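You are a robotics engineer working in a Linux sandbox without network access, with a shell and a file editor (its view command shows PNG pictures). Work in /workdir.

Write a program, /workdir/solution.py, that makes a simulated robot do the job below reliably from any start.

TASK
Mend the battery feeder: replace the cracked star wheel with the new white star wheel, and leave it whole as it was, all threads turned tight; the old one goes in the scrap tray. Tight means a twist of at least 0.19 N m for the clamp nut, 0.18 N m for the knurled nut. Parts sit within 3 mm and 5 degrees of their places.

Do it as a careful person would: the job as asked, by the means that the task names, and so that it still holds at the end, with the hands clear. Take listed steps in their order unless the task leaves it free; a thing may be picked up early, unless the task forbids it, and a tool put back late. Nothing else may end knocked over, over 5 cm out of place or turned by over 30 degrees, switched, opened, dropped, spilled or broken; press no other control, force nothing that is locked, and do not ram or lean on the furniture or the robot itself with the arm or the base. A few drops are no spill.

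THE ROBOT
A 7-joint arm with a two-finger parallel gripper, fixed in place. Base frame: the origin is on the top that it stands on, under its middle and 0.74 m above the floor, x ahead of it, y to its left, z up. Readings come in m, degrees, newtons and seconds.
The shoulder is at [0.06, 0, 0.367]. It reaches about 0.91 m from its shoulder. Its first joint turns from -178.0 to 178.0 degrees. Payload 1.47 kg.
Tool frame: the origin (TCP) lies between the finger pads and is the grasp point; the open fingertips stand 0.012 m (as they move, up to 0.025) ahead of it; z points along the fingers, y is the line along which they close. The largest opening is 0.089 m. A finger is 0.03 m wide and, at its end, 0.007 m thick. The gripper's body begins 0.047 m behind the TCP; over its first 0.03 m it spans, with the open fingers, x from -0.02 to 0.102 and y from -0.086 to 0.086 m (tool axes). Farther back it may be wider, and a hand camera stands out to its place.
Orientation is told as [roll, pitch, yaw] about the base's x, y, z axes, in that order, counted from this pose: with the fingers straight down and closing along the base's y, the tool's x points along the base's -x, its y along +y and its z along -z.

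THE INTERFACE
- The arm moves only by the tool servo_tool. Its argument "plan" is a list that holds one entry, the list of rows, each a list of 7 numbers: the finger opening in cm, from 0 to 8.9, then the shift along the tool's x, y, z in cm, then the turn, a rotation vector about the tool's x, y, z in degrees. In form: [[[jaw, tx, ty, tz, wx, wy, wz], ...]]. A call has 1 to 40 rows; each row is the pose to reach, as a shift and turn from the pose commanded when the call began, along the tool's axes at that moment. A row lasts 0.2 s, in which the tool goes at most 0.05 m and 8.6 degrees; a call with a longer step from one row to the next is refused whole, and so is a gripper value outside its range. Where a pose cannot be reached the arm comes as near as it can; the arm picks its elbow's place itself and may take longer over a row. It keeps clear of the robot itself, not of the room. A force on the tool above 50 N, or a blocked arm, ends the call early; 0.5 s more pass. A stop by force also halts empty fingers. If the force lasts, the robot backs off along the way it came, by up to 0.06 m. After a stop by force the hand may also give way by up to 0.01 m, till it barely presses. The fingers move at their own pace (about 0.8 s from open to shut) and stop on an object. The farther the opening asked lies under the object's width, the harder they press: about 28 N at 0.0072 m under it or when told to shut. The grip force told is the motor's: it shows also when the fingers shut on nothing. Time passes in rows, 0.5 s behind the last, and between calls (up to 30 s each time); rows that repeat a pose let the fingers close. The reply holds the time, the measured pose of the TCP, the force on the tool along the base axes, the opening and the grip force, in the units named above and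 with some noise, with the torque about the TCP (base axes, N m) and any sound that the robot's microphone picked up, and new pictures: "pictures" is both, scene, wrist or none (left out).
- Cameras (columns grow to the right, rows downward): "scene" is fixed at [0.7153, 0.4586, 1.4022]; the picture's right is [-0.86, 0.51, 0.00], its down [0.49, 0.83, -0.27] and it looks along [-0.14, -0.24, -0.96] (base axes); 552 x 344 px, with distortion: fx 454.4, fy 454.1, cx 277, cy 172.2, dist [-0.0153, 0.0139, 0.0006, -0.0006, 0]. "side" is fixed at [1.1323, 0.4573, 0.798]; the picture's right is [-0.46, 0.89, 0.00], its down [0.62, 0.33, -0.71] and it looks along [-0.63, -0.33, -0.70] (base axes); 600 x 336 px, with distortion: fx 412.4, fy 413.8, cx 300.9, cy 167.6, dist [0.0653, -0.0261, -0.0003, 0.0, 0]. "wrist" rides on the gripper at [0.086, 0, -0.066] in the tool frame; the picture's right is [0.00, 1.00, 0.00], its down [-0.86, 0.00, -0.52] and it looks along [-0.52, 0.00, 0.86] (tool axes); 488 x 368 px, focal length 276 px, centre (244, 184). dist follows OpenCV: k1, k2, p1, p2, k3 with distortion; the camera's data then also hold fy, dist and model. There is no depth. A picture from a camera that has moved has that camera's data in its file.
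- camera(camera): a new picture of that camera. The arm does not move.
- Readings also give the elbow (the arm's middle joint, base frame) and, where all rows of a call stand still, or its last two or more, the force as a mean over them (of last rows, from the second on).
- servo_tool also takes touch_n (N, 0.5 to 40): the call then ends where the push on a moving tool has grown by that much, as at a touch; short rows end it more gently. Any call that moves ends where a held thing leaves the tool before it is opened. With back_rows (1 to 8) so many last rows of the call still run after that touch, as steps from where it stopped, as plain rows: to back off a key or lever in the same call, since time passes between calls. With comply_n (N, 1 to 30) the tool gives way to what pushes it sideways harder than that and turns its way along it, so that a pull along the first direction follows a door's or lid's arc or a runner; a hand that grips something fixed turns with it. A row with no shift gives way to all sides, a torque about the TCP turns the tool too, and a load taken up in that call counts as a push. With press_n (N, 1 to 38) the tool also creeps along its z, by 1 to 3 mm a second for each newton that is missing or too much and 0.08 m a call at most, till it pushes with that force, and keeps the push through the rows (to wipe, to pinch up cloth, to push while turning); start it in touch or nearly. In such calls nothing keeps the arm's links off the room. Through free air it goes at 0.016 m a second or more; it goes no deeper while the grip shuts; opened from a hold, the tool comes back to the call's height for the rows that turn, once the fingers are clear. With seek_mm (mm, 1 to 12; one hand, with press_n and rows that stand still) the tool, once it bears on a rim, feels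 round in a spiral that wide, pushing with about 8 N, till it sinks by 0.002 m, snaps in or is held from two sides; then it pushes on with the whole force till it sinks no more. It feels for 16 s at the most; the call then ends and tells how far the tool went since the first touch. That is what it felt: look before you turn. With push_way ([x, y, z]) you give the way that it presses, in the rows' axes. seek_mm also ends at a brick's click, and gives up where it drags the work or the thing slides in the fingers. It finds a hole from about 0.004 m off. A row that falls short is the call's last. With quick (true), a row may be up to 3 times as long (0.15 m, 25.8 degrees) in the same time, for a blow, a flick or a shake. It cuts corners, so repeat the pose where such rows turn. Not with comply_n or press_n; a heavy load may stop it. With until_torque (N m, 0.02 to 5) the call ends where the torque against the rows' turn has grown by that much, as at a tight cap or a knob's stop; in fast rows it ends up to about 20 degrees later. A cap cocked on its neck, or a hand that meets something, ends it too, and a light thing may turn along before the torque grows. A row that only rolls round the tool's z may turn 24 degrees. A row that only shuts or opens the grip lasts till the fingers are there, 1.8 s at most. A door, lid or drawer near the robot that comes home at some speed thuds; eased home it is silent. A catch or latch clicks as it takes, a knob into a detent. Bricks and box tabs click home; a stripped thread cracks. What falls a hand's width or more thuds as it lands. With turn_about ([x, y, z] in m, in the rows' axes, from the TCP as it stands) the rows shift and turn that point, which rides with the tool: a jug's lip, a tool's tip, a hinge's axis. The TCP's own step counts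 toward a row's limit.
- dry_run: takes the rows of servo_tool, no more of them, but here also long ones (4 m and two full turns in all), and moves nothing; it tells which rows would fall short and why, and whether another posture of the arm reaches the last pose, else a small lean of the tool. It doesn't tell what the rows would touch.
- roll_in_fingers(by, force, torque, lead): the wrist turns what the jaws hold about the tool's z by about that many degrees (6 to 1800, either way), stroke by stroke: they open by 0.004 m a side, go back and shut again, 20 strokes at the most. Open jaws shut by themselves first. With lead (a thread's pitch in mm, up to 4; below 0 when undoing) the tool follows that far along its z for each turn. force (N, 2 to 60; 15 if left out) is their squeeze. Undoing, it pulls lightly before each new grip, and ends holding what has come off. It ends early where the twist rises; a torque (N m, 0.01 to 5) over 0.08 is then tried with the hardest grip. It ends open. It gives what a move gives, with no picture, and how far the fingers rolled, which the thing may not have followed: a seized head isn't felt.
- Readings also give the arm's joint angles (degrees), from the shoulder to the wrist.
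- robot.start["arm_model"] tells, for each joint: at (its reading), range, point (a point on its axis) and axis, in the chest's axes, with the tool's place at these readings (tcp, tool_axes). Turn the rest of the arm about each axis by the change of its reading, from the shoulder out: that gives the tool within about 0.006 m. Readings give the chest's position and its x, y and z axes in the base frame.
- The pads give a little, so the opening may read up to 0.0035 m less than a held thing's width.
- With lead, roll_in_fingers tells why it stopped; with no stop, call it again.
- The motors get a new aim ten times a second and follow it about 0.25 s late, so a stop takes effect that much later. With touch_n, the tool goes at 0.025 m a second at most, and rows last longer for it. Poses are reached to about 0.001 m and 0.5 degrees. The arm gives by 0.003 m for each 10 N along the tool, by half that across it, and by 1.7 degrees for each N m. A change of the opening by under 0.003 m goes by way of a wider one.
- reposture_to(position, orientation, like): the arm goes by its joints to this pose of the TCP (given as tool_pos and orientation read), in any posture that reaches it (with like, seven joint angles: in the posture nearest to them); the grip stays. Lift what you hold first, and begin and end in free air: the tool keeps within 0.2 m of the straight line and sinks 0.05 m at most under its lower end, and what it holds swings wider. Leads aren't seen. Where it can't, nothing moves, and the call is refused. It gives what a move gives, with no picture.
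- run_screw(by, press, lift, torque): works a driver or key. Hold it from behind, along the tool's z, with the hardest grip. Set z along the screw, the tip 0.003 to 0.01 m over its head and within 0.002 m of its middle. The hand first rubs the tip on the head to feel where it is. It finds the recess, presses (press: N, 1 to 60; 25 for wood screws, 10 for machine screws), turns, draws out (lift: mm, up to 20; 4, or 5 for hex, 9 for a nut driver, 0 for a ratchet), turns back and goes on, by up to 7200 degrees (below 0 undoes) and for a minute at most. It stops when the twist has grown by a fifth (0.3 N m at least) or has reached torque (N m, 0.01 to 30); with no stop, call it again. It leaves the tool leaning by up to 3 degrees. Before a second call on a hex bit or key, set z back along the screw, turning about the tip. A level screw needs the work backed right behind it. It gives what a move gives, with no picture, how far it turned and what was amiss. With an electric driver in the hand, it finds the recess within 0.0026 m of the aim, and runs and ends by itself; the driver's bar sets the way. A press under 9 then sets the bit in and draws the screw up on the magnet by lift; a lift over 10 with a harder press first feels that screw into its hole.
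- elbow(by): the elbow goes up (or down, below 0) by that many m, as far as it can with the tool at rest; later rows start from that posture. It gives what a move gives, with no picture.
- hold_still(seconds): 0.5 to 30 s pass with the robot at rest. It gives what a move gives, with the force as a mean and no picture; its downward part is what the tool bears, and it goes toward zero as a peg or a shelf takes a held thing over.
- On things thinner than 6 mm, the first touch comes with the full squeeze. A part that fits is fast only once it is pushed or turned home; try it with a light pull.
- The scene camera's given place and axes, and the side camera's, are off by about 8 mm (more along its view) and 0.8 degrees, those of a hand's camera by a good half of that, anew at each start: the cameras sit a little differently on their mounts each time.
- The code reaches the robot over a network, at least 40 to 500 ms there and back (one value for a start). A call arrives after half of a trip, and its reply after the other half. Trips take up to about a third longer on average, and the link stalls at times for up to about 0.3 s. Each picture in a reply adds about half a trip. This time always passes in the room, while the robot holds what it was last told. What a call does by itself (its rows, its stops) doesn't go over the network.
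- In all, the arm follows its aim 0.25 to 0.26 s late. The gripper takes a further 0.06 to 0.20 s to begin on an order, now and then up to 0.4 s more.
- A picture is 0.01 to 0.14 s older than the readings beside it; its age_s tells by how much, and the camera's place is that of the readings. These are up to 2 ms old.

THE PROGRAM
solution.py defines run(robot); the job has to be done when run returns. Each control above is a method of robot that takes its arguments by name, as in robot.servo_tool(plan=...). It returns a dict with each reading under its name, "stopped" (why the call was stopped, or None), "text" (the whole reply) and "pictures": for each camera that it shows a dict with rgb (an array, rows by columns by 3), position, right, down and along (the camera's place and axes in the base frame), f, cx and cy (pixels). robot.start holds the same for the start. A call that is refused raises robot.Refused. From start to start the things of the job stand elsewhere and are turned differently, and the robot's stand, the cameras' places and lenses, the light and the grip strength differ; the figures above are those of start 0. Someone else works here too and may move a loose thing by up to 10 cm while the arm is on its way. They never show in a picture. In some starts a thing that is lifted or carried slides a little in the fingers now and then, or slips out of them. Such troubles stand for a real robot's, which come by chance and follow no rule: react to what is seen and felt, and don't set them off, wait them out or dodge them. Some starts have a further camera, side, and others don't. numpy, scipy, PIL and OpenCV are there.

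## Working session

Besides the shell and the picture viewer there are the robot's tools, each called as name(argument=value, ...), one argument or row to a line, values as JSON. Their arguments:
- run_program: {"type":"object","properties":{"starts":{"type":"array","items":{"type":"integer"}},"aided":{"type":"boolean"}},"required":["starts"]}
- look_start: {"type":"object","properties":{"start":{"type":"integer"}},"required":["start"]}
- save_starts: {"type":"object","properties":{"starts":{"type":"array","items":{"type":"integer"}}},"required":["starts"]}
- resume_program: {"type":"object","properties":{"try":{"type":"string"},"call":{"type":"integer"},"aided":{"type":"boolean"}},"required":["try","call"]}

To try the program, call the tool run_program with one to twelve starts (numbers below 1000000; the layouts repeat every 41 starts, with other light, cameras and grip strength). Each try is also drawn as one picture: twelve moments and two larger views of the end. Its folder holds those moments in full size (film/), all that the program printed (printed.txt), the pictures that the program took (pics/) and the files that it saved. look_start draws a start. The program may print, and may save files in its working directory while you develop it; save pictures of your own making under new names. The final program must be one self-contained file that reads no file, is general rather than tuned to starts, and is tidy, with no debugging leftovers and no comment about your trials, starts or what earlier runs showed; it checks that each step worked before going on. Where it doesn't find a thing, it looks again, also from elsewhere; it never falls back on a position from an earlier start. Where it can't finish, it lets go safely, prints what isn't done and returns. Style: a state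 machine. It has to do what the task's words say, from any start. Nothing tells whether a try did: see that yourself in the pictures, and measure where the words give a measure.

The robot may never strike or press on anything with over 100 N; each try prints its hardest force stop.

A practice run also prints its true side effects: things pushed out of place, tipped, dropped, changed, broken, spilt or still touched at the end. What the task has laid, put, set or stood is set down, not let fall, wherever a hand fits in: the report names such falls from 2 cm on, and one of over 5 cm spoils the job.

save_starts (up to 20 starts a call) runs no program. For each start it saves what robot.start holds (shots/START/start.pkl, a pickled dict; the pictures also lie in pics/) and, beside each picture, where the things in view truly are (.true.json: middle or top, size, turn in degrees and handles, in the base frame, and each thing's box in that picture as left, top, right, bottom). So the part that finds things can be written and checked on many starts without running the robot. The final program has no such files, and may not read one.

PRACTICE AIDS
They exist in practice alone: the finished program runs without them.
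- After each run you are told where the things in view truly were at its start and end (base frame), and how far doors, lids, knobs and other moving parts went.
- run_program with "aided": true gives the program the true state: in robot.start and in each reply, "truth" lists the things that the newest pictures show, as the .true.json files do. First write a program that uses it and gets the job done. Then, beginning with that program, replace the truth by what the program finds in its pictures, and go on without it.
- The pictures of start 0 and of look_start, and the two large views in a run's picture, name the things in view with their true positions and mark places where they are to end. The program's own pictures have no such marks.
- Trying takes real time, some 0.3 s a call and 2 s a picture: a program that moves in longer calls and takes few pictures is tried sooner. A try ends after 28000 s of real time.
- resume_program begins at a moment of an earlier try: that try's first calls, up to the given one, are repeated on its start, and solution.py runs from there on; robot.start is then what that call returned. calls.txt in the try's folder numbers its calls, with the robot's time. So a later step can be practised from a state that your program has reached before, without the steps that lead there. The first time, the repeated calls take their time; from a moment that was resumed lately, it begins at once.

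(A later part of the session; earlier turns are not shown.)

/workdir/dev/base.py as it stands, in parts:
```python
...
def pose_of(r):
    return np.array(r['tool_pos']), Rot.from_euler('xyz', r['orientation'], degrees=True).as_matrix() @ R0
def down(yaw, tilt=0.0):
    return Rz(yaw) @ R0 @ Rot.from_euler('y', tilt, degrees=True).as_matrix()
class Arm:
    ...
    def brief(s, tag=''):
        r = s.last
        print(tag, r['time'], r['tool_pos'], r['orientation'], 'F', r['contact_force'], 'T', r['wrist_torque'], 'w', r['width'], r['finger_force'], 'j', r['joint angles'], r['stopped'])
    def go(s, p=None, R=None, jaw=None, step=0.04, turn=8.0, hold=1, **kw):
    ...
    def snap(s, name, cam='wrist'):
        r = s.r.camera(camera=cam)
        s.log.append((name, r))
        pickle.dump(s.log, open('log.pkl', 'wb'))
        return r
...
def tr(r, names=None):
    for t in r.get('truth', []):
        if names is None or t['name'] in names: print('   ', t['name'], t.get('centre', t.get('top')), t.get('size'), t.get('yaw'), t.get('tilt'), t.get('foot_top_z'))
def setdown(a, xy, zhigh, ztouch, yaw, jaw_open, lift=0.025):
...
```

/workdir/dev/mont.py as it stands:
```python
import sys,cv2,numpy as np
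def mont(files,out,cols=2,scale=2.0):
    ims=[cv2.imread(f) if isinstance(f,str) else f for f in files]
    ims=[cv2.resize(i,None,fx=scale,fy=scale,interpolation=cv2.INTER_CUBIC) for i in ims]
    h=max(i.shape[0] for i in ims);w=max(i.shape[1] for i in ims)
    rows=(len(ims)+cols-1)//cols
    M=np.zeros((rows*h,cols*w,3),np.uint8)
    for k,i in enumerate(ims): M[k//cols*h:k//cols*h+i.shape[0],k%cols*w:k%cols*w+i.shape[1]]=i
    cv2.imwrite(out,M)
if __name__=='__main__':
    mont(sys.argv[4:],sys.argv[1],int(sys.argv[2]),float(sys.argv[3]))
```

View /workdir/v/m.png

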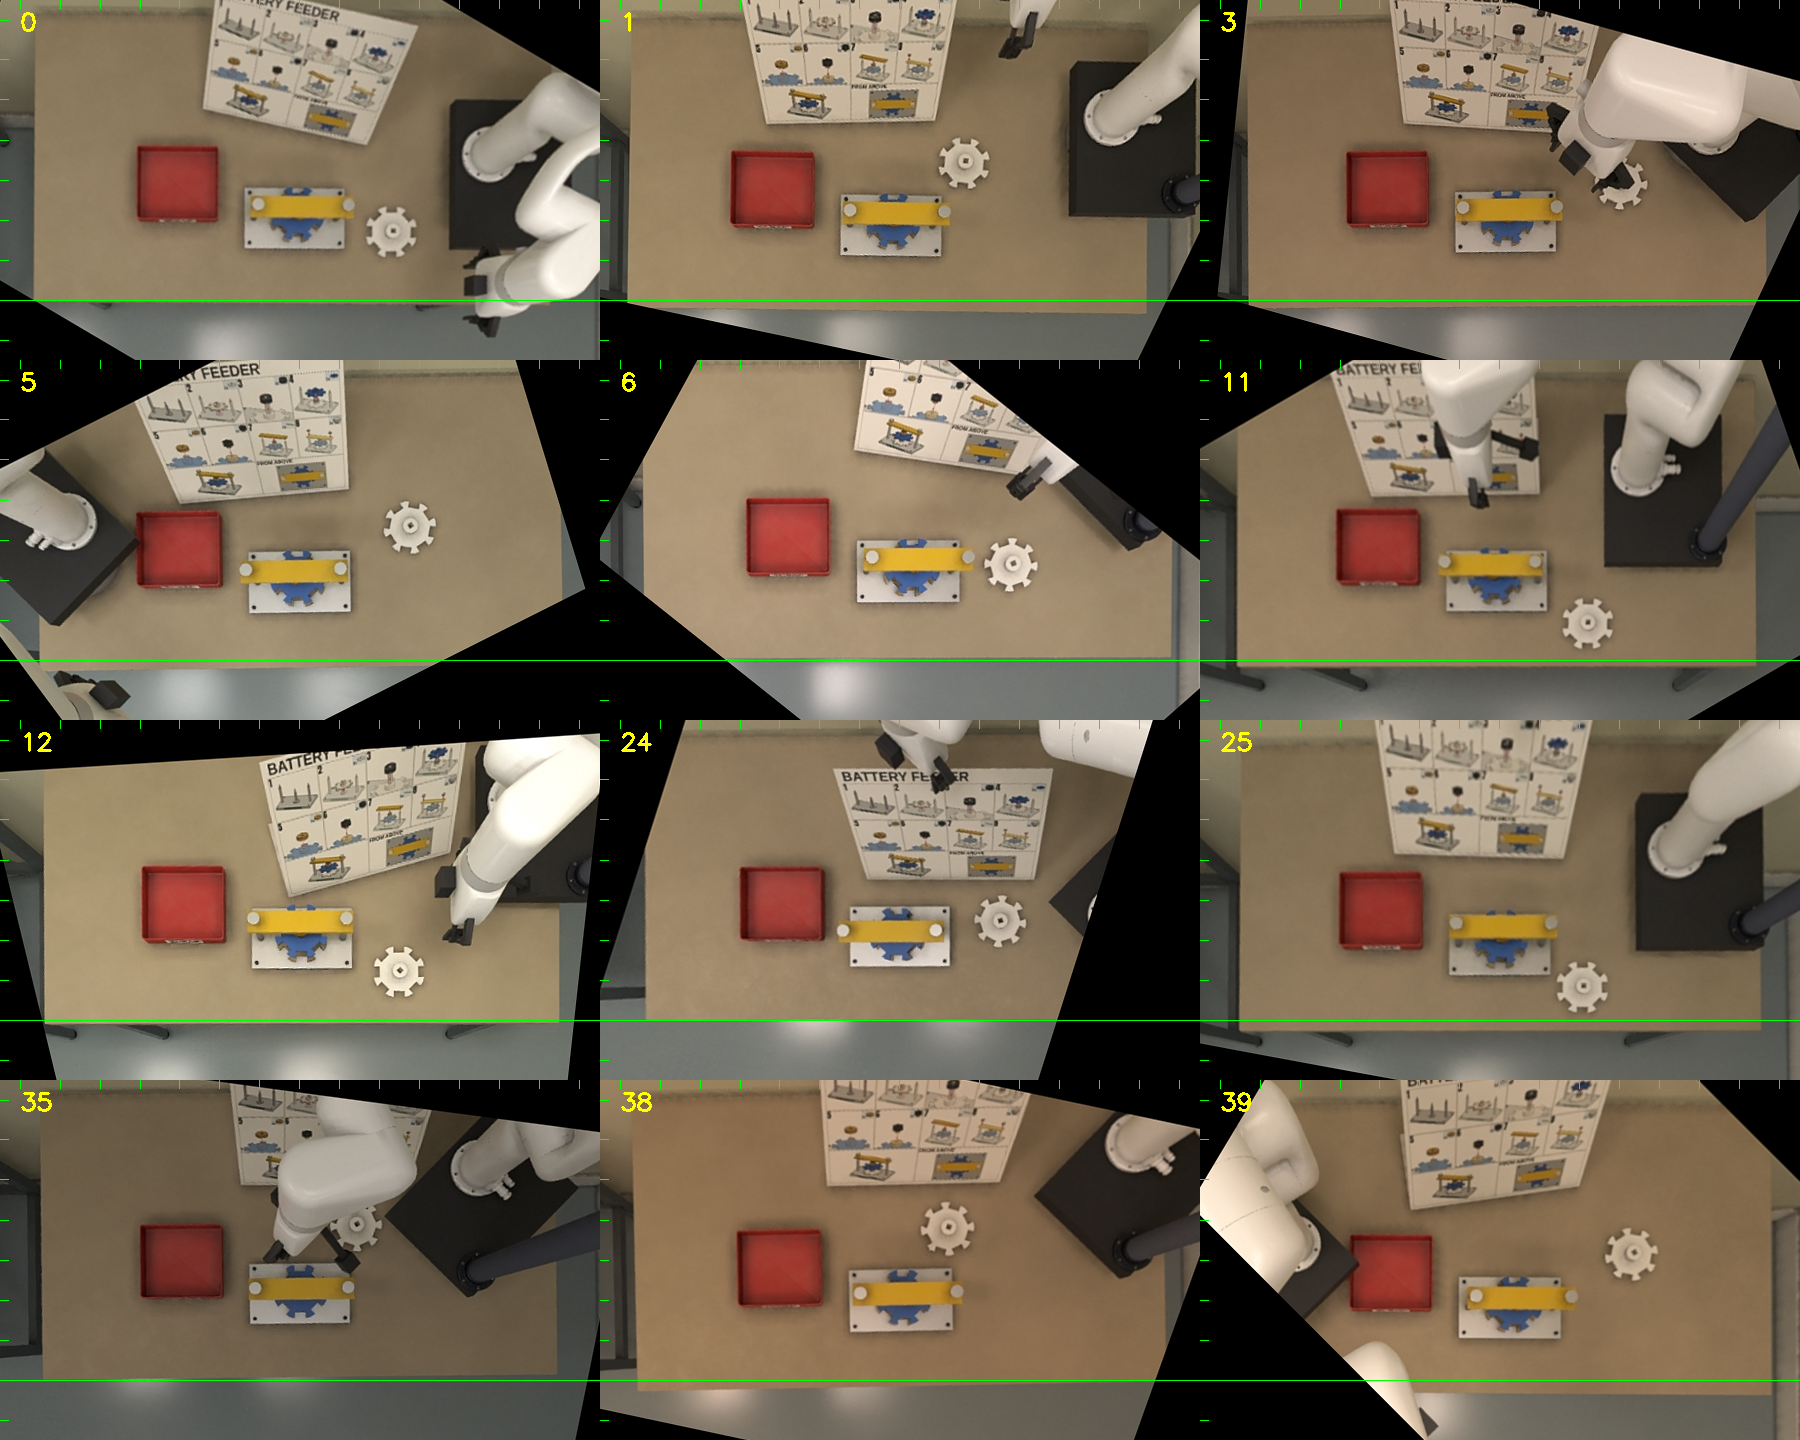

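```bash
cd /workdir; cat >> dev/base.py <<'EOF'
import time
def rows(a, rs, **kw):
    a.last = a.r.servo_tool(plan=[[[float(x) for x in r] for r in rs]], **kw); return a.last
def roll(a, deg, jaw, dz=0.0, rate=23.5, pre=0, post=0, **kw):
    n = int(np.ceil(abs(deg) / rate))
    rs = [[jaw, 0, 0, 0, 0, 0, 0]] * pre + [[jaw, 0, 0, dz * 100 * k / n, 0, 0, deg * k / n] for k in list(range(1, n + 1)) + [n] * post]
    return rows(a, rs, **kw)
ROOM = "joints allow a turn about the tool's z of"
EOF
cat dev/base.py > solution.py; cat >> solution.py <<'EOF'
def run(robot):
    a = Arm(robot); a.jaw = 5.5
    t0 = time.time()
    a.go(hold=2); a.brief()
    for ax in range(3):
        for d in (0.03, 0.03, 0.03, -0.03, -0.03, -0.03):
            r = [5.5, 0, 0, 0, 0, 0, 0]; r[1 + ax] = d
            rows(a, [r]); print(ax, d, a.last['tool_pos'], a.last['orientation'])
    print('real', time.time() - t0)
    a.go([0.5, 0.13, 0.12], down(-90), step=0.01, hold=2); a.brief(); print(a.last.get(ROOM))
    j7 = a.last['joint angles'][6]
    roll(a, 160 - j7, 4.6); a.brief('wound'); print(a.last.get(ROOM))
    for k in range(9):
        t0 = time.time()
        try:
            roll(a, -320, 0, dz=-0.003, pre=1, post=2)
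        except robot.Refused as e:
            print('refused', e); roll(a, -320, 0, dz=-0.003, pre=1, post=2, quick=True)
        a.brief('undo'); print(a.last.get('mean force'), time.time() - t0)
        if a.last['contact_force'][2] > -2: break
        rows(a, [[0, 0, 0, 0.19, 0, 0, 0], [4.6, 0, 0, 0.19, 0, 0, 0]]); a.brief('open')
        roll(a, 320, 4.6); a.brief('back')
    tr(a.snap('off'), ['clamp nut'])
    a.jaw = 0
    p, R = pose_of(a.last); a.go([p[0], p[1], p[2] + 0.03], step=0.01)
    roll(a, -67 - a.last['joint angles'][6], 0)
    setdown(a, (0.33, 0.30), 0.18, 0.029, -90, 5.5, 0.005)
    a.go([0.5, 0.13, 0.20], down(-90), jaw=6); a.go([0.5, 0.13, 0.14], down(-90), hold=2); tr(a.snap('disc'), ['clamp disc'])
    a.go([0.5, 0.13, 0.104], down(-90), step=0.01, hold=2); a.go(jaw=0, hold=2); a.brief()
    setdown(a, (0.26, 0.30), 0.18, 0.024, -90, 5.5)
    a.go([0.5, 0.13, 0.20], down(-90), jaw=5.5); a.go([0.5, 0.13, 0.14], down(-90), hold=2); tr(a.snap('blue'), ['star wheel'])
    a.go([0.5, 0.13, 0.093], down(-90), step=0.01, hold=2); a.go(jaw=0, hold=2); a.brief()
    setdown(a, (0.62, -0.02), 0.20, 0.035, -90, 5.5, 0.05)
    a.go([0.5, 0.13, 0.20], down(-90), jaw=5.5); a.go([0.5, 0.13, 0.12], down(-90), hold=2); tr(a.snap('spacer'))
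    a.go([0.5, 0.13, 0.068], down(-90), step=0.01, hold=2); a.go(jaw=0, hold=2); a.brief()
    setdown(a, (0.50, -0.01), 0.20, 0.026, -90, 5.5, 0.06)
    a.go([0.5, 0.13, 0.20], down(-90), jaw=5.5); a.go([0.5, 0.13, 0.12], down(-90), hold=2); tr(a.snap('cracked'))
EOF
```

```text
(no output)
```

resume_program(
  try="005_start0",
  call=73,
  aided=true,
)

```text
start 0: the program crashed; ended at 537 s after 45 calls; force stops 5, the hardest at 79 N; side effects: feeder knob is still touched; picture: runs/007_start0/film.png
truly, at the start (base frame, m): star wheel middle [0.256, 0.161, 0.011], turned 179.0 degrees; star wheel middle [0.5, 0.13, 0.069], turned 180.0 degrees; clamp disc middle [0.5, 0.13, 0.085], turned 180.0 degrees; guard bar middle [0.5, 0.13, 0.12], turned 180.0 degrees; knurled nut middle [0.602, 0.13, 0.134], turned -180.0 degrees; knurled nut middle [0.398, 0.13, 0.134], turned 180.0 degrees; cracked star wheel middle [0.5, 0.13, 0.031], turned 180.0 degrees; scrap tray top [0.79, 0.05, 0.004], turned -180.0 degrees
truly, at the end (base frame, m): star wheel middle [0.256, 0.161, 0.011], turned 179.0 degrees; star wheel middle [0.5, 0.13, 0.069], turned -179.0 degrees; clamp disc middle [0.5, 0.13, 0.085], turned -164.0 degrees; guard bar middle [0.65, 0.282, 0.005], turned 179.0 degrees; clamp nut middle [0.5, 0.13, 0.102], turned 22.0 degrees; knurled nut middle [0.462, 0.281, 0.01], turned 178.0 degrees; knurled nut middle [0.398, 0.28, 0.01], turned -179.0 degrees; cracked star wheel middle [0.5, 0.13, 0.031], turned -180.0 degrees; scrap tray top [0.79, 0.05, 0.004], turned -180.0 degrees; leaflet middle [0.504, -0.194, 0.133], turned 168.0 degrees; scrap tray middle [0.79, 0.05, 0.018], turned -180.0 degrees
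[0.6515, 0.2803, 0.0371] [-0.1, -0.1, -1.0]
1 -0.03 [0.6521, 0.281, 0.0371] [-0.1, -0.1, -1.0]
1 -0.03 [0.6516, 0.2798, 0.0368] [-0.1, -0.1, -1.0]
1 -0.03 [0.6524, 0.2797, 0.0371] [-0.1, -0.1, -1.0]
2 0.03 [0.652, 0.2787, 0.0357] [-0.1, -0.1, -1.0]
2 0.03 [0.652, 0.279, 0.0371] [-0.1, -0.2, -1.0]
2 0.03 [0.6519, 0.2791, 0.037] [-0.1, -0.1, -1.0]
2 -0.03 [0.652, 0.279, 0.0357] [-0.1, -0.1, -1.0]
2 -0.03 [0.652, 0.279, 0.0358] [-0.1, -0.1, -1.0]
2 -0.03 [0.651, 0.2794, 0.0366] [-0.1, -0.1, -1.0]
real 18.436752796173096
 492.7 [0.519, 0.1642, 0.1213] [2.9, 2.0, -85.2] F [-0.4, 0.1, 0.8] T [-0.05, 0.03, 0.02] w 0.051 0.0 j [12.3, 21.9, 6.9, 127.9, -2.8, 27.1, -73.7] stopped in row 24: the force on the tool passed its limit at 58 N (the readings are from after the stop); the commanded pose is now the measured one
[290.0, -140.0]
wound 495.6 [0.5185, 0.1634, 0.12] [0.2, -3.0, 40.8] F [-0.5, -0.3, 0.4] T [0.0, 0.02, -0.01] w 0.0459 0.0 j [56.4, 27.7, -36.4, 125.8, 33.0, 32.7, 134.7] None
[60.0, -360.0]
undo 500.4 [0.5184, 0.1626, 0.1226] [2.1, -2.4, 1.3] F [0.1, 1.1, -0.6] T [0.02, 0.01, -0.02] w 0.0001 23.2 j [-4.9, 23.6, 23.3, 127.3, -16.2, 28.9, -150.8] None
[-0.04, 0.07, 0.0] 4.3119423389434814
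    clamp nut [0.5, 0.13, 0.102] [0.036, 0.036, 0.022] 15.0 0 [0.091, 0.113]
touch 515.4 [0.3275, 0.3023, 0.0245] [0.0, 0.0, -90.1] F [0.6, 1.0, 0.3] T [0.02, 0.0, 0.02] w 0.0001 22.8 j [35.2, 30.7, 9.1, 139.1, -23.8, 11.5, -23.3] stopped in row 12: the force on the tool changed by as much as was asked; the commanded pose now lies on the row's line, as far along as the tool got
    clamp disc [0.5, 0.129, 0.085] [0.042, 0.04, 0.01] -157.0 0 [0.08, 0.09]
 530.2 [0.5007, 0.1326, 0.1044] [-0.2, -0.2, -89.9] F [-3.7, 0.3, 0.8] T [0.01, 0.01, -0.01] w 0.0413 28.0 j [7.6, 22.2, 8.7, 130.4, -7.3, 28.0, -67.9] None
Traceback (most recent call last):
  File "solution.py", line 96, in run
    setdown(a, (0.26, 0.30), 0.18, 0.024, -90, 5.5)
    ~~~~~~~^^^^^^^^^^^^^^^^^^^^^^^^^^^^^^^^^^^^^^^^
  File "solution.py", line 55, in setdown
    a.go([*xy, ztouch - 0.01], step=0.002, touch_n=4); a.brief('touch')
    ~~~~^^^^^^^^^^^^^^^^^^^^^^^^^^^^^^^^^^^^^^^^^^^^^
  File "solution.py", line 23, in go
    assert n + hold <= 40, n
           ^^^^^^^^^^^^^^
AssertionError: 156
```

```bash
cd /workdir; d=$(ls -d runs/* | tail -1); head -60 $d/printed.txt | cut -c1-200; python3 dev/mont.py v/m.png 4 1 $(ls $d/pics/*wrist.png | tail -n 16 )
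```

```text
 468.5 [0.6507, 0.2792, 0.0357] [-0.1, -0.1, -1.0] F [-0.4, 0.2, -1.1] T [-0.02, 0.02, -0.04] w 0.0543 0.1 j [12.8, 61.6, 17.9, 74.4, -21.8, 47.2, -142.3] None
0 0.03 [0.6507, 0.2792, 0.0358] [-0.1, -0.1, -1.0]
0 0.03 [0.6507, 0.279, 0.0367] [-0.1, -0.1, -1.0]
0 0.03 [0.6506, 0.2791, 0.0353] [-0.1, -0.1, -1.0]
0 -0.03 [0.6506, 0.2791, 0.0368] [-0.1, -0.1, -1.0]
0 -0.03 [0.6518, 0.2786, 0.0367] [-0.1, -0.2, -1.0]
0 -0.03 [0.6517, 0.2786, 0.0365] [-0.1, -0.1, -1.0]
1 0.03 [0.6515, 0.2805, 0.0372] [-0.1, -0.2, -1.0]
1 0.03 [0.6515, 0.2802, 0.0371] [-0.1, -0.1, -1.0]
1 0.03 [0.6515, 0.2803, 0.0371] [-0.1, -0.1, -1.0]
1 -0.03 [0.6521, 0.281, 0.0371] [-0.1, -0.1, -1.0]
1 -0.03 [0.6516, 0.2798, 0.0368] [-0.1, -0.1, -1.0]
1 -0.03 [0.6524, 0.2797, 0.0371] [-0.1, -0.1, -1.0]
2 0.03 [0.652, 0.2787, 0.0357] [-0.1, -0.1, -1.0]
2 0.03 [0.652, 0.279, 0.0371] [-0.1, -0.2, -1.0]
2 0.03 [0.6519, 0.2791, 0.037] [-0.1, -0.1, -1.0]
2 -0.03 [0.652, 0.279, 0.0357] [-0.1, -0.1, -1.0]
2 -0.03 [0.652, 0.279, 0.0358] [-0.1, -0.1, -1.0]
2 -0.03 [0.651, 0.2794, 0.0366] [-0.1, -0.1, -1.0]
real 18.436752796173096
 492.7 [0.519, 0.1642, 0.1213] [2.9, 2.0, -85.2] F [-0.4, 0.1, 0.8] T [-0.05, 0.03, 0.02] w 0.051 0.0 j [12.3, 21.9, 6.9, 127.9, -2.8, 27.1, -73.7] stopped in row 24: the force on the tool passed its 
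[290.0, -140.0]
wound 495.6 [0.5185, 0.1634, 0.12] [0.2, -3.0, 40.8] F [-0.5, -0.3, 0.4] T [0.0, 0.02, -0.01] w 0.0459 0.0 j [56.4, 27.7, -36.4, 125.8, 33.0, 32.7, 134.7] None
[60.0, -360.0]
undo 500.4 [0.5184, 0.1626, 0.1226] [2.1, -2.4, 1.3] F [0.1, 1.1, -0.6] T [0.02, 0.01, -0.02] w 0.0001 23.2 j [-4.9, 23.6, 23.3, 127.3, -16.2, 28.9, -150.8] None
[-0.04, 0.07, 0.0] 4.3119423389434814
    clamp nut [0.5, 0.13, 0.102] [0.036, 0.036, 0.022] 15.0 0 [0.091, 0.113]
touch 515.4 [0.3275, 0.3023, 0.0245] [0.0, 0.0, -90.1] F [0.6, 1.0, 0.3] T [0.02, 0.0, 0.02] w 0.0001 22.8 j [35.2, 30.7, 9.1, 139.1, -23.8, 11.5, -23.3] stopped in row 12: the force on the tool chang
    clamp disc [0.5, 0.129, 0.085] [0.042, 0.04, 0.01] -157.0 0 [0.08, 0.09]
 530.2 [0.5007, 0.1326, 0.1044] [-0.2, -0.2, -89.9] F [-3.7, 0.3, 0.8] T [0.01, 0.01, -0.01] w 0.0413 28.0 j [7.6, 22.2, 8.7, 130.4, -7.3, 28.0, -67.9] None
Traceback (most recent call last):
  File "solution.py", line 96, in run
    setdown(a, (0.26, 0.30), 0.18, 0.024, -90, 5.5)
    ~~~~~~~^^^^^^^^^^^^^^^^^^^^^^^^^^^^^^^^^^^^^^^^
  File "solution.py", line 55, in setdown
    a.go([*xy, ztouch - 0.01], step=0.002, touch_n=4); a.brief('touch')
    ~~~~^^^^^^^^^^^^^^^^^^^^^^^^^^^^^^^^^^^^^^^^^^^^^
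  File "solution.py", line 23, in go
    assert n + hold <= 40, n
           ^^^^^^^^^^^^^^
AssertionError: 156
```

View /workdir/v/m.png

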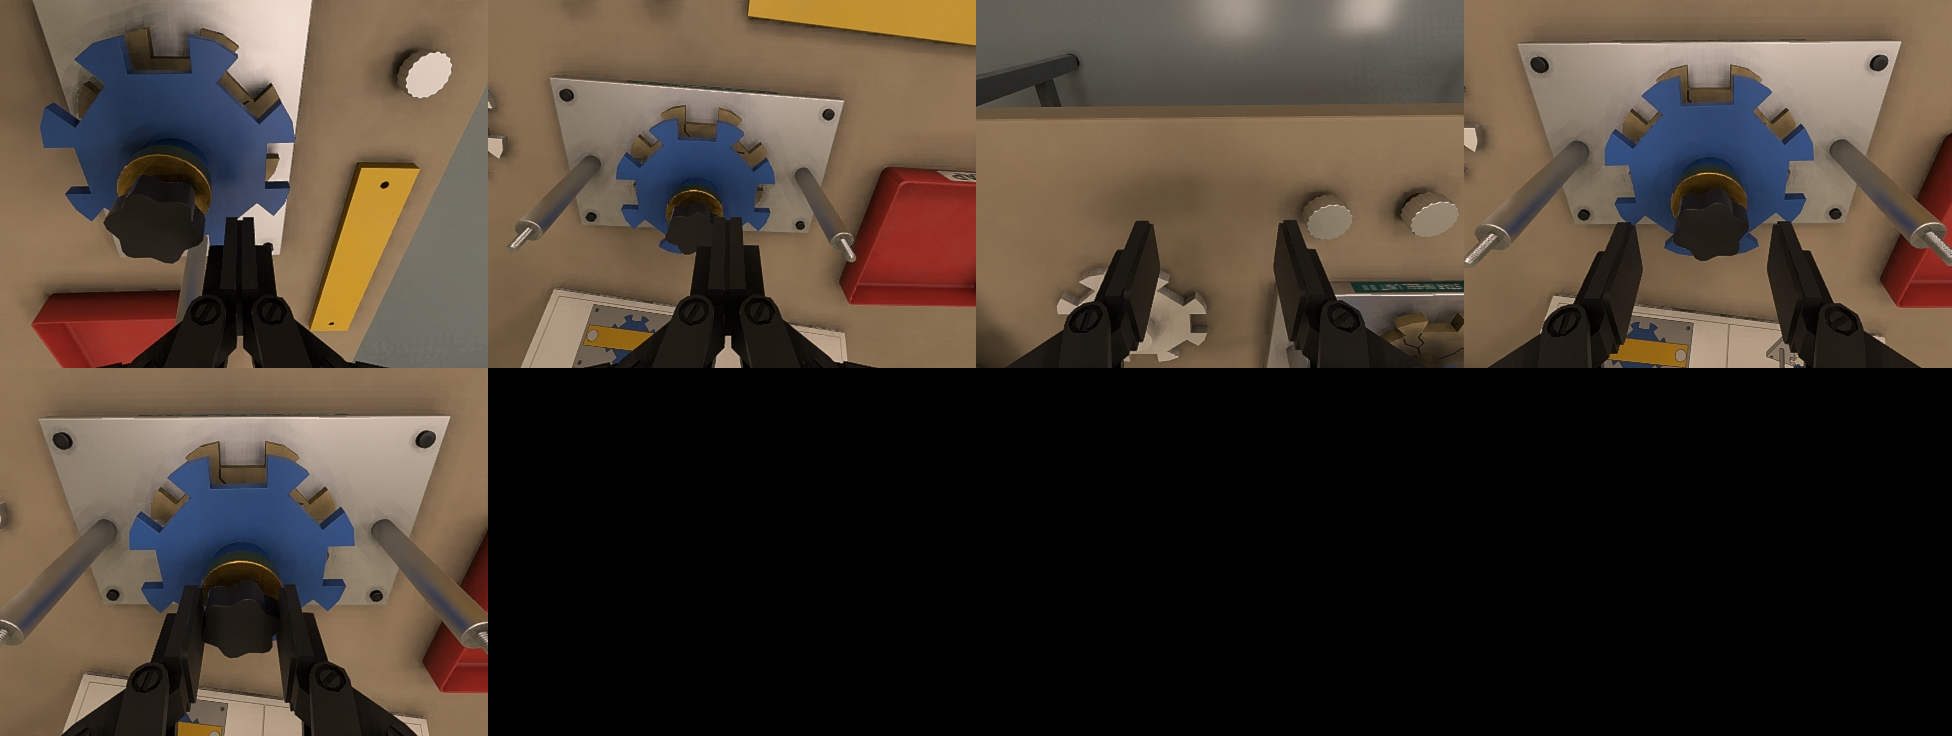

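```bash
cd /workdir; tail -5 runs/005_start0/calls.txt; python3 - <<'EOF'
s=open('solution.py').read()
i=s.index('    for ax in range(3):'); j=s.index("    a.go([0.5, 0.13, 0.12], down(-90), step=0.01")
s=s[:i]+s[j:]
open('solution.py','w').write(s)
EOF
```

```text
82 484.5 s servo_tool
83 486.0 s servo_tool
84 487.4 s servo_tool
85 488.9 s servo_tool
86 489.2 s camera
```

resume_program(
  try="005_start0",
  call=85,
  aided=true,
)

```text
start 0: the program crashed; ended at 509 s after 12 calls; force stops 4, the hardest at 58 N; side effects: feeder knob is still touched; picture: runs/008_start0/film.png
truly, at the start (base frame, m): star wheel middle [0.256, 0.161, 0.011], turned 179.0 degrees; star wheel middle [0.5, 0.13, 0.069], turned 180.0 degrees; clamp disc middle [0.5, 0.13, 0.085], turned 180.0 degrees; guard bar middle [0.5, 0.13, 0.12], turned 180.0 degrees; knurled nut middle [0.602, 0.13, 0.134], turned -180.0 degrees; knurled nut middle [0.398, 0.13, 0.134], turned 180.0 degrees; cracked star wheel middle [0.5, 0.13, 0.031], turned 180.0 degrees; scrap tray top [0.79, 0.05, 0.004], turned -180.0 degrees
truly, at the end (base frame, m): star wheel middle [0.256, 0.161, 0.011], turned 179.0 degrees; star wheel middle [0.5, 0.13, 0.069], turned 180.0 degrees; clamp disc middle [0.5, 0.13, 0.085], turned 180.0 degrees; guard bar middle [0.652, 0.278, 0.005], turned 179.0 degrees; clamp nut middle [0.5, 0.13, 0.103], turned 143.0 degrees; knurled nut middle [0.462, 0.281, 0.01], turned 178.0 degrees; knurled nut middle [0.398, 0.28, 0.01], turned -179.0 degrees; cracked star wheel middle [0.5, 0.13, 0.031], turned 180.0 degrees; scrap tray top [0.79, 0.05, 0.004], turned -180.0 degrees; scrap tray middle [0.79, 0.05, 0.018], turned -180.0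 degrees; leaflet middle [0.504, -0.194, 0.133], turned 168.0 degrees
 489.4 [0.4994, 0.1323, 0.1612] [-0.5, -0.2, -90.6] F [-0.5, -0.3, 0.2] T [0.01, -0.03, 0.0] w 0.0542 0.1 j [5.2, 14.0, 11.5, 130.0, -4.7, 36.9, -69.3] None
 491.6 [0.499, 0.128, 0.1181] [0.1, 0.0, -90.1] F [1.6, -0.2, 0.6] T [0.01, 0.0, -0.02] w 0.0542 0.0 j [5.4, 19.7, 10.4, 131.4, -7.2, 29.3, -68.4] None
[290.0, -140.0]
wound 494.7 [0.4999, 0.1283, 0.1192] [0.0, -0.1, 41.3] F [0.5, 0.1, 0.2] T [-0.04, 0.0, -0.01] w 0.0454 0.0 j [48.8, 22.8, -31.4, 130.6, 22.8, 31.6, 138.5] None
[60.0, -360.0]
undo 499.4 [0.4989, 0.1298, 0.1207] [0.0, -0.1, 1.5] F [-0.1, 3.9, -1.8] T [0.07, 0.04, -0.02] w 0.0356 28.3 j [-9.8, 21.2, 25.3, 131.0, -17.5, 30.8, -152.4] None
[-0.35, 4.01, -1.66] 6.404760837554932
    clamp nut [0.5, 0.13, 0.103] [0.036, 0.036, 0.022] 140.0 0 [0.092, 0.114]
Traceback (most recent call last):
  File "solution.py", line 88, in run
    setdown(a, (0.33, 0.30), 0.18, 0.029, -90, 5.5, 0.005)
    ~~~~~~~^^^^^^^^^^^^^^^^^^^^^^^^^^^^^^^^^^^^^^^^^^^^^^^
  File "solution.py", line 55, in setdown
    a.go([*xy, ztouch - 0.01], step=0.002, touch_n=4); a.brief('touch')
    ~~~~^^^^^^^^^^^^^^^^^^^^^^^^^^^^^^^^^^^^^^^^^^^^^
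  File "solution.py", line 23, in go
    assert n + hold <= 40, n
           ^^^^^^^^^^^^^^
AssertionError: 116
```

```bash
cd /workdir; d=$(ls -d runs/* | tail -1); head -70 $d/printed.txt | cut -c1-200; python3 dev/mont.py v/m.png 4 1 $(ls $d/pics/*wrist.png | tail -n 16 )
```

```text
 489.4 [0.4994, 0.1323, 0.1612] [-0.5, -0.2, -90.6] F [-0.5, -0.3, 0.2] T [0.01, -0.03, 0.0] w 0.0542 0.1 j [5.2, 14.0, 11.5, 130.0, -4.7, 36.9, -69.3] None
 491.6 [0.499, 0.128, 0.1181] [0.1, 0.0, -90.1] F [1.6, -0.2, 0.6] T [0.01, 0.0, -0.02] w 0.0542 0.0 j [5.4, 19.7, 10.4, 131.4, -7.2, 29.3, -68.4] None
[290.0, -140.0]
wound 494.7 [0.4999, 0.1283, 0.1192] [0.0, -0.1, 41.3] F [0.5, 0.1, 0.2] T [-0.04, 0.0, -0.01] w 0.0454 0.0 j [48.8, 22.8, -31.4, 130.6, 22.8, 31.6, 138.5] None
[60.0, -360.0]
undo 499.4 [0.4989, 0.1298, 0.1207] [0.0, -0.1, 1.5] F [-0.1, 3.9, -1.8] T [0.07, 0.04, -0.02] w 0.0356 28.3 j [-9.8, 21.2, 25.3, 131.0, -17.5, 30.8, -152.4] None
[-0.35, 4.01, -1.66] 6.404760837554932
    clamp nut [0.5, 0.13, 0.103] [0.036, 0.036, 0.022] 140.0 0 [0.092, 0.114]
Traceback (most recent call last):
  File "solution.py", line 88, in run
    setdown(a, (0.33, 0.30), 0.18, 0.029, -90, 5.5, 0.005)
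    ~~~~~~~^^^^^^^^^^^^^^^^^^^^^^^^^^^^^^^^^^^^^^^^^^^^^^^
  File "solution.py", line 55, in setdown
    a.go([*xy, ztouch - 0.01], step=0.002, touch_n=4); a.brief('touch')
    ~~~~^^^^^^^^^^^^^^^^^^^^^^^^^^^^^^^^^^^^^^^^^^^^^
  File "solution.py", line 23, in go
    assert n + hold <= 40, n
           ^^^^^^^^^^^^^^
AssertionError: 116
```

View /workdir/v/m.png

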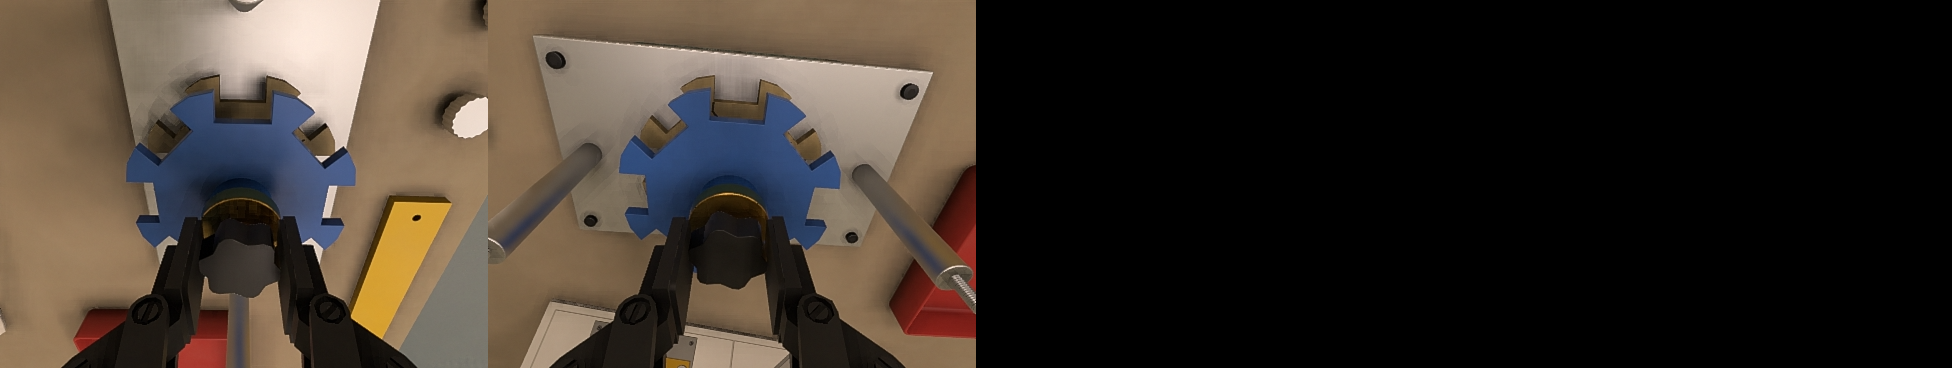

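```bash
cd /workdir; cat > dev/base.py <<'EOF'
import pickle, time
import numpy as np
from scipy.spatial.transform import Rotation as Rot
R0 = np.diag([-1.0, 1.0, -1.0])
ROOM = "joints allow a turn about the tool's z of"
def Rz(d): return Rot.from_euler('z', d, degrees=True).as_matrix()
def pose_of(r):
    return np.array(r['tool_pos']), Rot.from_euler('xyz', r['orientation'], degrees=True).as_matrix() @ R0
def down(yaw, tilt=0.0):
    return Rz(yaw) @ R0 @ Rot.from_euler('y', tilt, degrees=True).as_matrix()
class Arm:
    def __init__(s, robot, jaw=8.9):
        s.r = robot; s.last = robot.start; s.jaw = jaw; s.log = []
        s.p, s.R = pose_of(s.last); s.n = 1
    def brief(s, tag=''):
        r = s.last
        print(tag, r['time'], r['tool_pos'], r['orientation'], 'aim', np.round(s.p, 4), 'F', r.get('mean force', r['contact_force']), 'T', r['wrist_torque'], 'w', r['width'], r['finger_force'], 'j7', r['joint angles'][6], r['stopped'])
    def rows(s, rs, free=False, **kw):
        s.last = s.r.servo_tool(plan=[[[float(x) for x in r] for r in rs]], **kw)
        q, Q = pose_of(s.last); e = np.array(rs[-1], float); s.jaw = e[0]
        st = s.last['stopped']
        if 'press_n' in kw or 'comply_n' in kw or (st and "row's line" not in st):
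            s.p, s.R, s.n = q, Q, 1
        elif st:
            d = s.R @ e[1:4] / 100; w = e[4:]
            if np.linalg.norm(w) > 5: s.p, s.R, s.n = q, Q, 1
            else: s.p = s.p + d * ((q - s.p) @ d) / (d @ d)
        else:
            s.p = s.p + s.R @ e[1:4] / 100; s.R = s.R @ Rot.from_rotvec(e[4:], degrees=True).as_matrix()
            if free:
                s.n += 1; k = max(1 / s.n, 0.1)
                s.p = s.p + k * (q - s.p); s.R = s.R @ Rot.from_rotvec(k * Rot.from_matrix(s.R.T @ Q).as_rotvec()).as_matrix()
        return s.last
    def go(s, p=None, R=None, jaw=None, step=0.045, turn=8.0, hold=1, free=True, **kw):
        p = s.p if p is None else np.array(p, float)
        R = s.R if R is None else R
        if jaw is not None: s.jaw = jaw
        d = s.R.T @ (p - s.p); w = Rot.from_matrix(s.R.T @ R).as_rotvec(degrees=True)
        n = max(1, int(np.ceil(max(np.linalg.norm(d) / step, np.linalg.norm(w) / turn))))
        assert n + hold <= 40, n
        return s.rows([[s.jaw, *(d * 100 * k / n), *(w * k / n)] for k in list(range(1, n + 1)) + [n] * hold], free=free and not kw, **kw)
    def z(s, z, **kw): return s.go([s.p[0], s.p[1], z], **kw)
    def grip(s, jaw): return s.rows([[jaw, 0, 0, 0, 0, 0, 0]])
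    def roll(s, deg, jaw=None, dz=0.0, rate=23.5, pre=0, post=0, **kw):
        jaw = s.jaw if jaw is None else jaw
        n = int(np.ceil(abs(deg) / rate))
        rs = [[jaw, 0, 0, 0, 0, 0, 0]] * pre + [[jaw, 0, 0, dz * 100 * k / n, 0, 0, deg * k / n] for k in list(range(1, n + 1)) + [n] * post]
        return s.rows(rs, **kw)
    def snap(s, name, cam='wrist'):
        r = s.r.camera(camera=cam)
        s.log.append((name, r, s.last))
        pickle.dump(s.log, open('log.pkl', 'wb'))
        return r
def tr(r, names=None):
    for t in r.get('truth', []):
        if names is None or t['name'] in names: print('   ', t['name'], t.get('centre', t.get('top')), t.get('size'), t.get('yaw'), t.get('tilt'), t.get('foot_top_z'))
def setdown(a, xy, zhigh, ztouch, yaw, jaw_open, lift=0.025):
    a.z(a.p[2] + lift, step=0.008); assert not a.last['stopped'], a.last['stopped']
    a.z(zhigh, hold=2); a.snap('held')
    a.go([*xy, zhigh], down(yaw))
    a.go([*xy, ztouch + 0.012], down(yaw), hold=1); a.brief('over')
    a.z(ztouch - 0.01, step=0.002, touch_n=4); a.brief('touch')
    a.grip(jaw_open)
    a.z(ztouch + 0.05, hold=2); r = a.snap('placed')
    a.z(0.20)
EOF
cat dev/base.py > solution.py; cat >> solution.py <<'EOF'
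def run(robot):
    a = Arm(robot, 5.5)
    for k in range(3): a.go([0.5, 0.13, 0.15 - 0.01 * k], down(-90)); a.brief()
    a.go([0.5, 0.13, 0.12], down(-90), step=0.01, hold=2); a.brief()
    a.roll(230, 4.6); a.brief('wound')
    for k in range(9):
        rs = [[0, 0, 0, 0, 0, 0, 0]] + [[0, 0, 0, -0.11 * i / 14, 0, 0, -320 * i / 14] for i in range(1, 15)] + [[0, 0, 0, -0.55, 0, 0, -320]] * 3
        a.rows(rs); a.brief('undo')
        if a.last['contact_force'][2] > -2.5: break
        a.rows([[0, 0, 0, 0.44, 0, 0, 0], [4.6, 0, 0, 0.44, 0, 0, 0]] + [[4.6, 0, 0, 0.44, 0, 0, 320 * i / 14] for i in range(1, 15)]); a.brief('back')
    tr(a.snap('off'), ['clamp nut'])
    a.z(a.p[2] + 0.03, step=0.01); assert not a.last['stopped']
    a.roll(90)
    setdown(a, (0.33, 0.30), 0.18, 0.029, -90, 5.5, 0.005)
    a.go([0.5, 0.13, 0.20], down(-90), jaw=6); a.go([0.5, 0.13, 0.14], down(-90), hold=2); tr(a.snap('disc'), ['clamp disc'])
    a.go([0.5, 0.13, 0.104], down(-90), step=0.01, hold=2); a.grip(0); a.brief()
    setdown(a, (0.26, 0.30), 0.18, 0.024, -90, 5.5)
    a.go([0.5, 0.13, 0.20], down(-90), jaw=5.5); a.go([0.5, 0.13, 0.14], down(-90), hold=2); tr(a.snap('blue'), ['star wheel'])
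    a.go([0.5, 0.13, 0.093], down(-90), step=0.01, hold=2); a.grip(0); a.brief()
    setdown(a, (0.62, -0.02), 0.20, 0.035, -90, 5.5, 0.05)
    a.go([0.5, 0.13, 0.20], down(-90), jaw=5.5); a.go([0.5, 0.13, 0.12], down(-90), hold=2); tr(a.snap('spacer'))
    a.go([0.5, 0.13, 0.068], down(-90), step=0.01, hold=2); a.grip(0); a.brief()
    setdown(a, (0.50, -0.01), 0.20, 0.026, -90, 5.5, 0.06)
    a.go([0.5, 0.13, 0.20], down(-90), jaw=5.5); a.go([0.5, 0.13, 0.12], down(-90), hold=2); tr(a.snap('cracked'))
EOF
```

```text
(no output)
```

resume_program(
  try="005_start0",
  call=85,
  aided=true,
)

```text
start 0: the program ran to its end; ended at 654 s after 79 calls; force stops 0; side effects: none; picture: runs/009_start0/film.png
truly, at the start (base frame, m): star wheel middle [0.256, 0.161, 0.011], turned 179.0 degrees; star wheel middle [0.5, 0.13, 0.069], turned 180.0 degrees; clamp disc middle [0.5, 0.13, 0.085], turned 180.0 degrees; guard bar middle [0.5, 0.13, 0.12], turned 180.0 degrees; knurled nut middle [0.602, 0.13, 0.134], turned -180.0 degrees; knurled nut middle [0.398, 0.13, 0.134], turned 180.0 degrees; cracked star wheel middle [0.5, 0.13, 0.031], turned 180.0 degrees; scrap tray top [0.79, 0.05, 0.004], turned -180.0 degrees
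truly, at the end (base frame, m): star wheel middle [0.256, 0.161, 0.011], turned 179.0 degrees; spacer ring middle [0.5, -0.01, 0.008], turned 180.0 degrees; star wheel middle [0.622, -0.02, 0.011], turned -180.0 degrees; clamp disc middle [0.261, 0.3, 0.005], turned -180.0 degrees; guard bar middle [0.652, 0.278, 0.005], turned 179.0 degrees; clamp nut middle [0.33, 0.299, 0.011], turned 171.0 degrees; knurled nut middle [0.462, 0.281, 0.01], turned 178.0 degrees; knurled nut middle [0.398, 0.28, 0.01], turned -179.0 degrees; cracked star wheel middle [0.5, 0.13, 0.031], turned -180.0 degrees; scrap tray top [0.79, 0.05, 0.004], turned -180.0 degrees; leaflet middle [0.504, -0.194, 0.133], turned 168.0 degrees; scrap tray middle [0.79, 0.05, 0.018], turned -180.0 degrees
along as the tool got
    star wheel [0.256, 0.161, 0.011] [0.125, 0.125, 0.022] 179.0 0 [0.0, 0.022]
    spacer ring [0.5, 0.13, 0.05] [0.038, 0.036, 0.016] -180.0 0 [0.042, 0.058]
    star wheel [0.622, -0.02, 0.011] [0.125, 0.125, 0.022] -180.0 0 [0.0, 0.022]
    clamp disc [0.261, 0.3, 0.005] [0.042, 0.04, 0.01] -180.0 0 [0.0, 0.01]
    guard bar [0.652, 0.278, 0.005] [0.236, 0.048, 0.01] 179.0 0 [0.0, 0.01]
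    clamp nut [0.33, 0.299, 0.011] [0.036, 0.036, 0.022] 171.0 0 [0.0, 0.022]
    knurled nut [0.462, 0.281, 0.01] [0.028, 0.028, 0.019] 178.0 0 [0.0, 0.019]
    knurled nut [0.398, 0.28, 0.01] [0.028, 0.028, 0.019] -179.0 0 [0.0, 0.019]
    cracked star wheel [0.5, 0.13, 0.031] [0.125, 0.125, 0.022] -180.0 0 [0.02, 0.042]
    scrap tray [0.79, 0.05, 0.004] [0.194, 0.174] -180.0 None None
    leaflet [0.504, -0.194, 0.133] [0.42, 0.193, 0.265] 168.0 0 [0.0, 0.265]
    scrap tray [0.79, 0.05, 0.018] [0.2, 0.18, 0.035] -180.0 0 [0.0, 0.035]
 633.1 [0.5003, 0.1299, 0.0675] [0.0, -0.1, -90.1] aim [0.5    0.13   0.0679] F [-0.04, -0.1, -0.1] T [-0.04, 0.01, 0.01] w 0.038 28.1 j7 -60.9 None
over 641.6 [0.5, -0.0088, 0.0355] [0.0, -0.1, -90.1] aim [ 0.5    -0.0099  0.0378] F [-0.7, -0.2, -0.5] T [0.03, 0.01, -0.03] w 0.038 27.4 j7 -80.8 None
touch 644.2 [0.4999, -0.0099, 0.0257] [0.0, -0.1, -90.1] aim [ 0.5    -0.0099  0.0257] F [-0.2, 0.2, 0.9] T [-0.01, 0.03, 0.03] w 0.038 28.2 j7 -80.5 stopped in row 9: the force on the tool changed by as much as was asked; the commanded pose now lies on the row's line, as far along as the tool got
    star wheel [0.256, 0.161, 0.011] [0.125, 0.125, 0.022] 179.0 0 [0.0, 0.022]
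    spacer ring [0.5, -0.01, 0.008] [0.038, 0.036, 0.016] 180.0 0 [0.0, 0.016]
    star wheel [0.622, -0.02, 0.011] [0.125, 0.125, 0.022] -180.0 0 [0.0, 0.022]
    clamp disc [0.261, 0.3, 0.005] [0.042, 0.04, 0.01] -180.0 0 [0.0, 0.01]
    guard bar [0.652, 0.278, 0.005] [0.236, 0.048, 0.01] 179.0 0 [0.0, 0.01]
    clamp nut [0.33, 0.299, 0.011] [0.036, 0.036, 0.022] 171.0 0 [0.0, 0.022]
    knurled nut [0.462, 0.281, 0.01] [0.028, 0.028, 0.019] 178.0 0 [0.0, 0.019]
    knurled nut [0.398, 0.28, 0.01] [0.028, 0.028, 0.019] -179.0 0 [0.0, 0.019]
    cracked star wheel [0.5, 0.13, 0.031] [0.125, 0.125, 0.022] -180.0 0 [0.02, 0.042]
    scrap tray [0.79, 0.05, 0.004] [0.194, 0.174] -180.0 None None
    leaflet [0.504, -0.194, 0.133] [0.42, 0.193, 0.265] 168.0 0 [0.0, 0.265]
    scrap tray [0.79, 0.05, 0.018] [0.2, 0.18, 0.035] -180.0 0 [0.0, 0.035]
```

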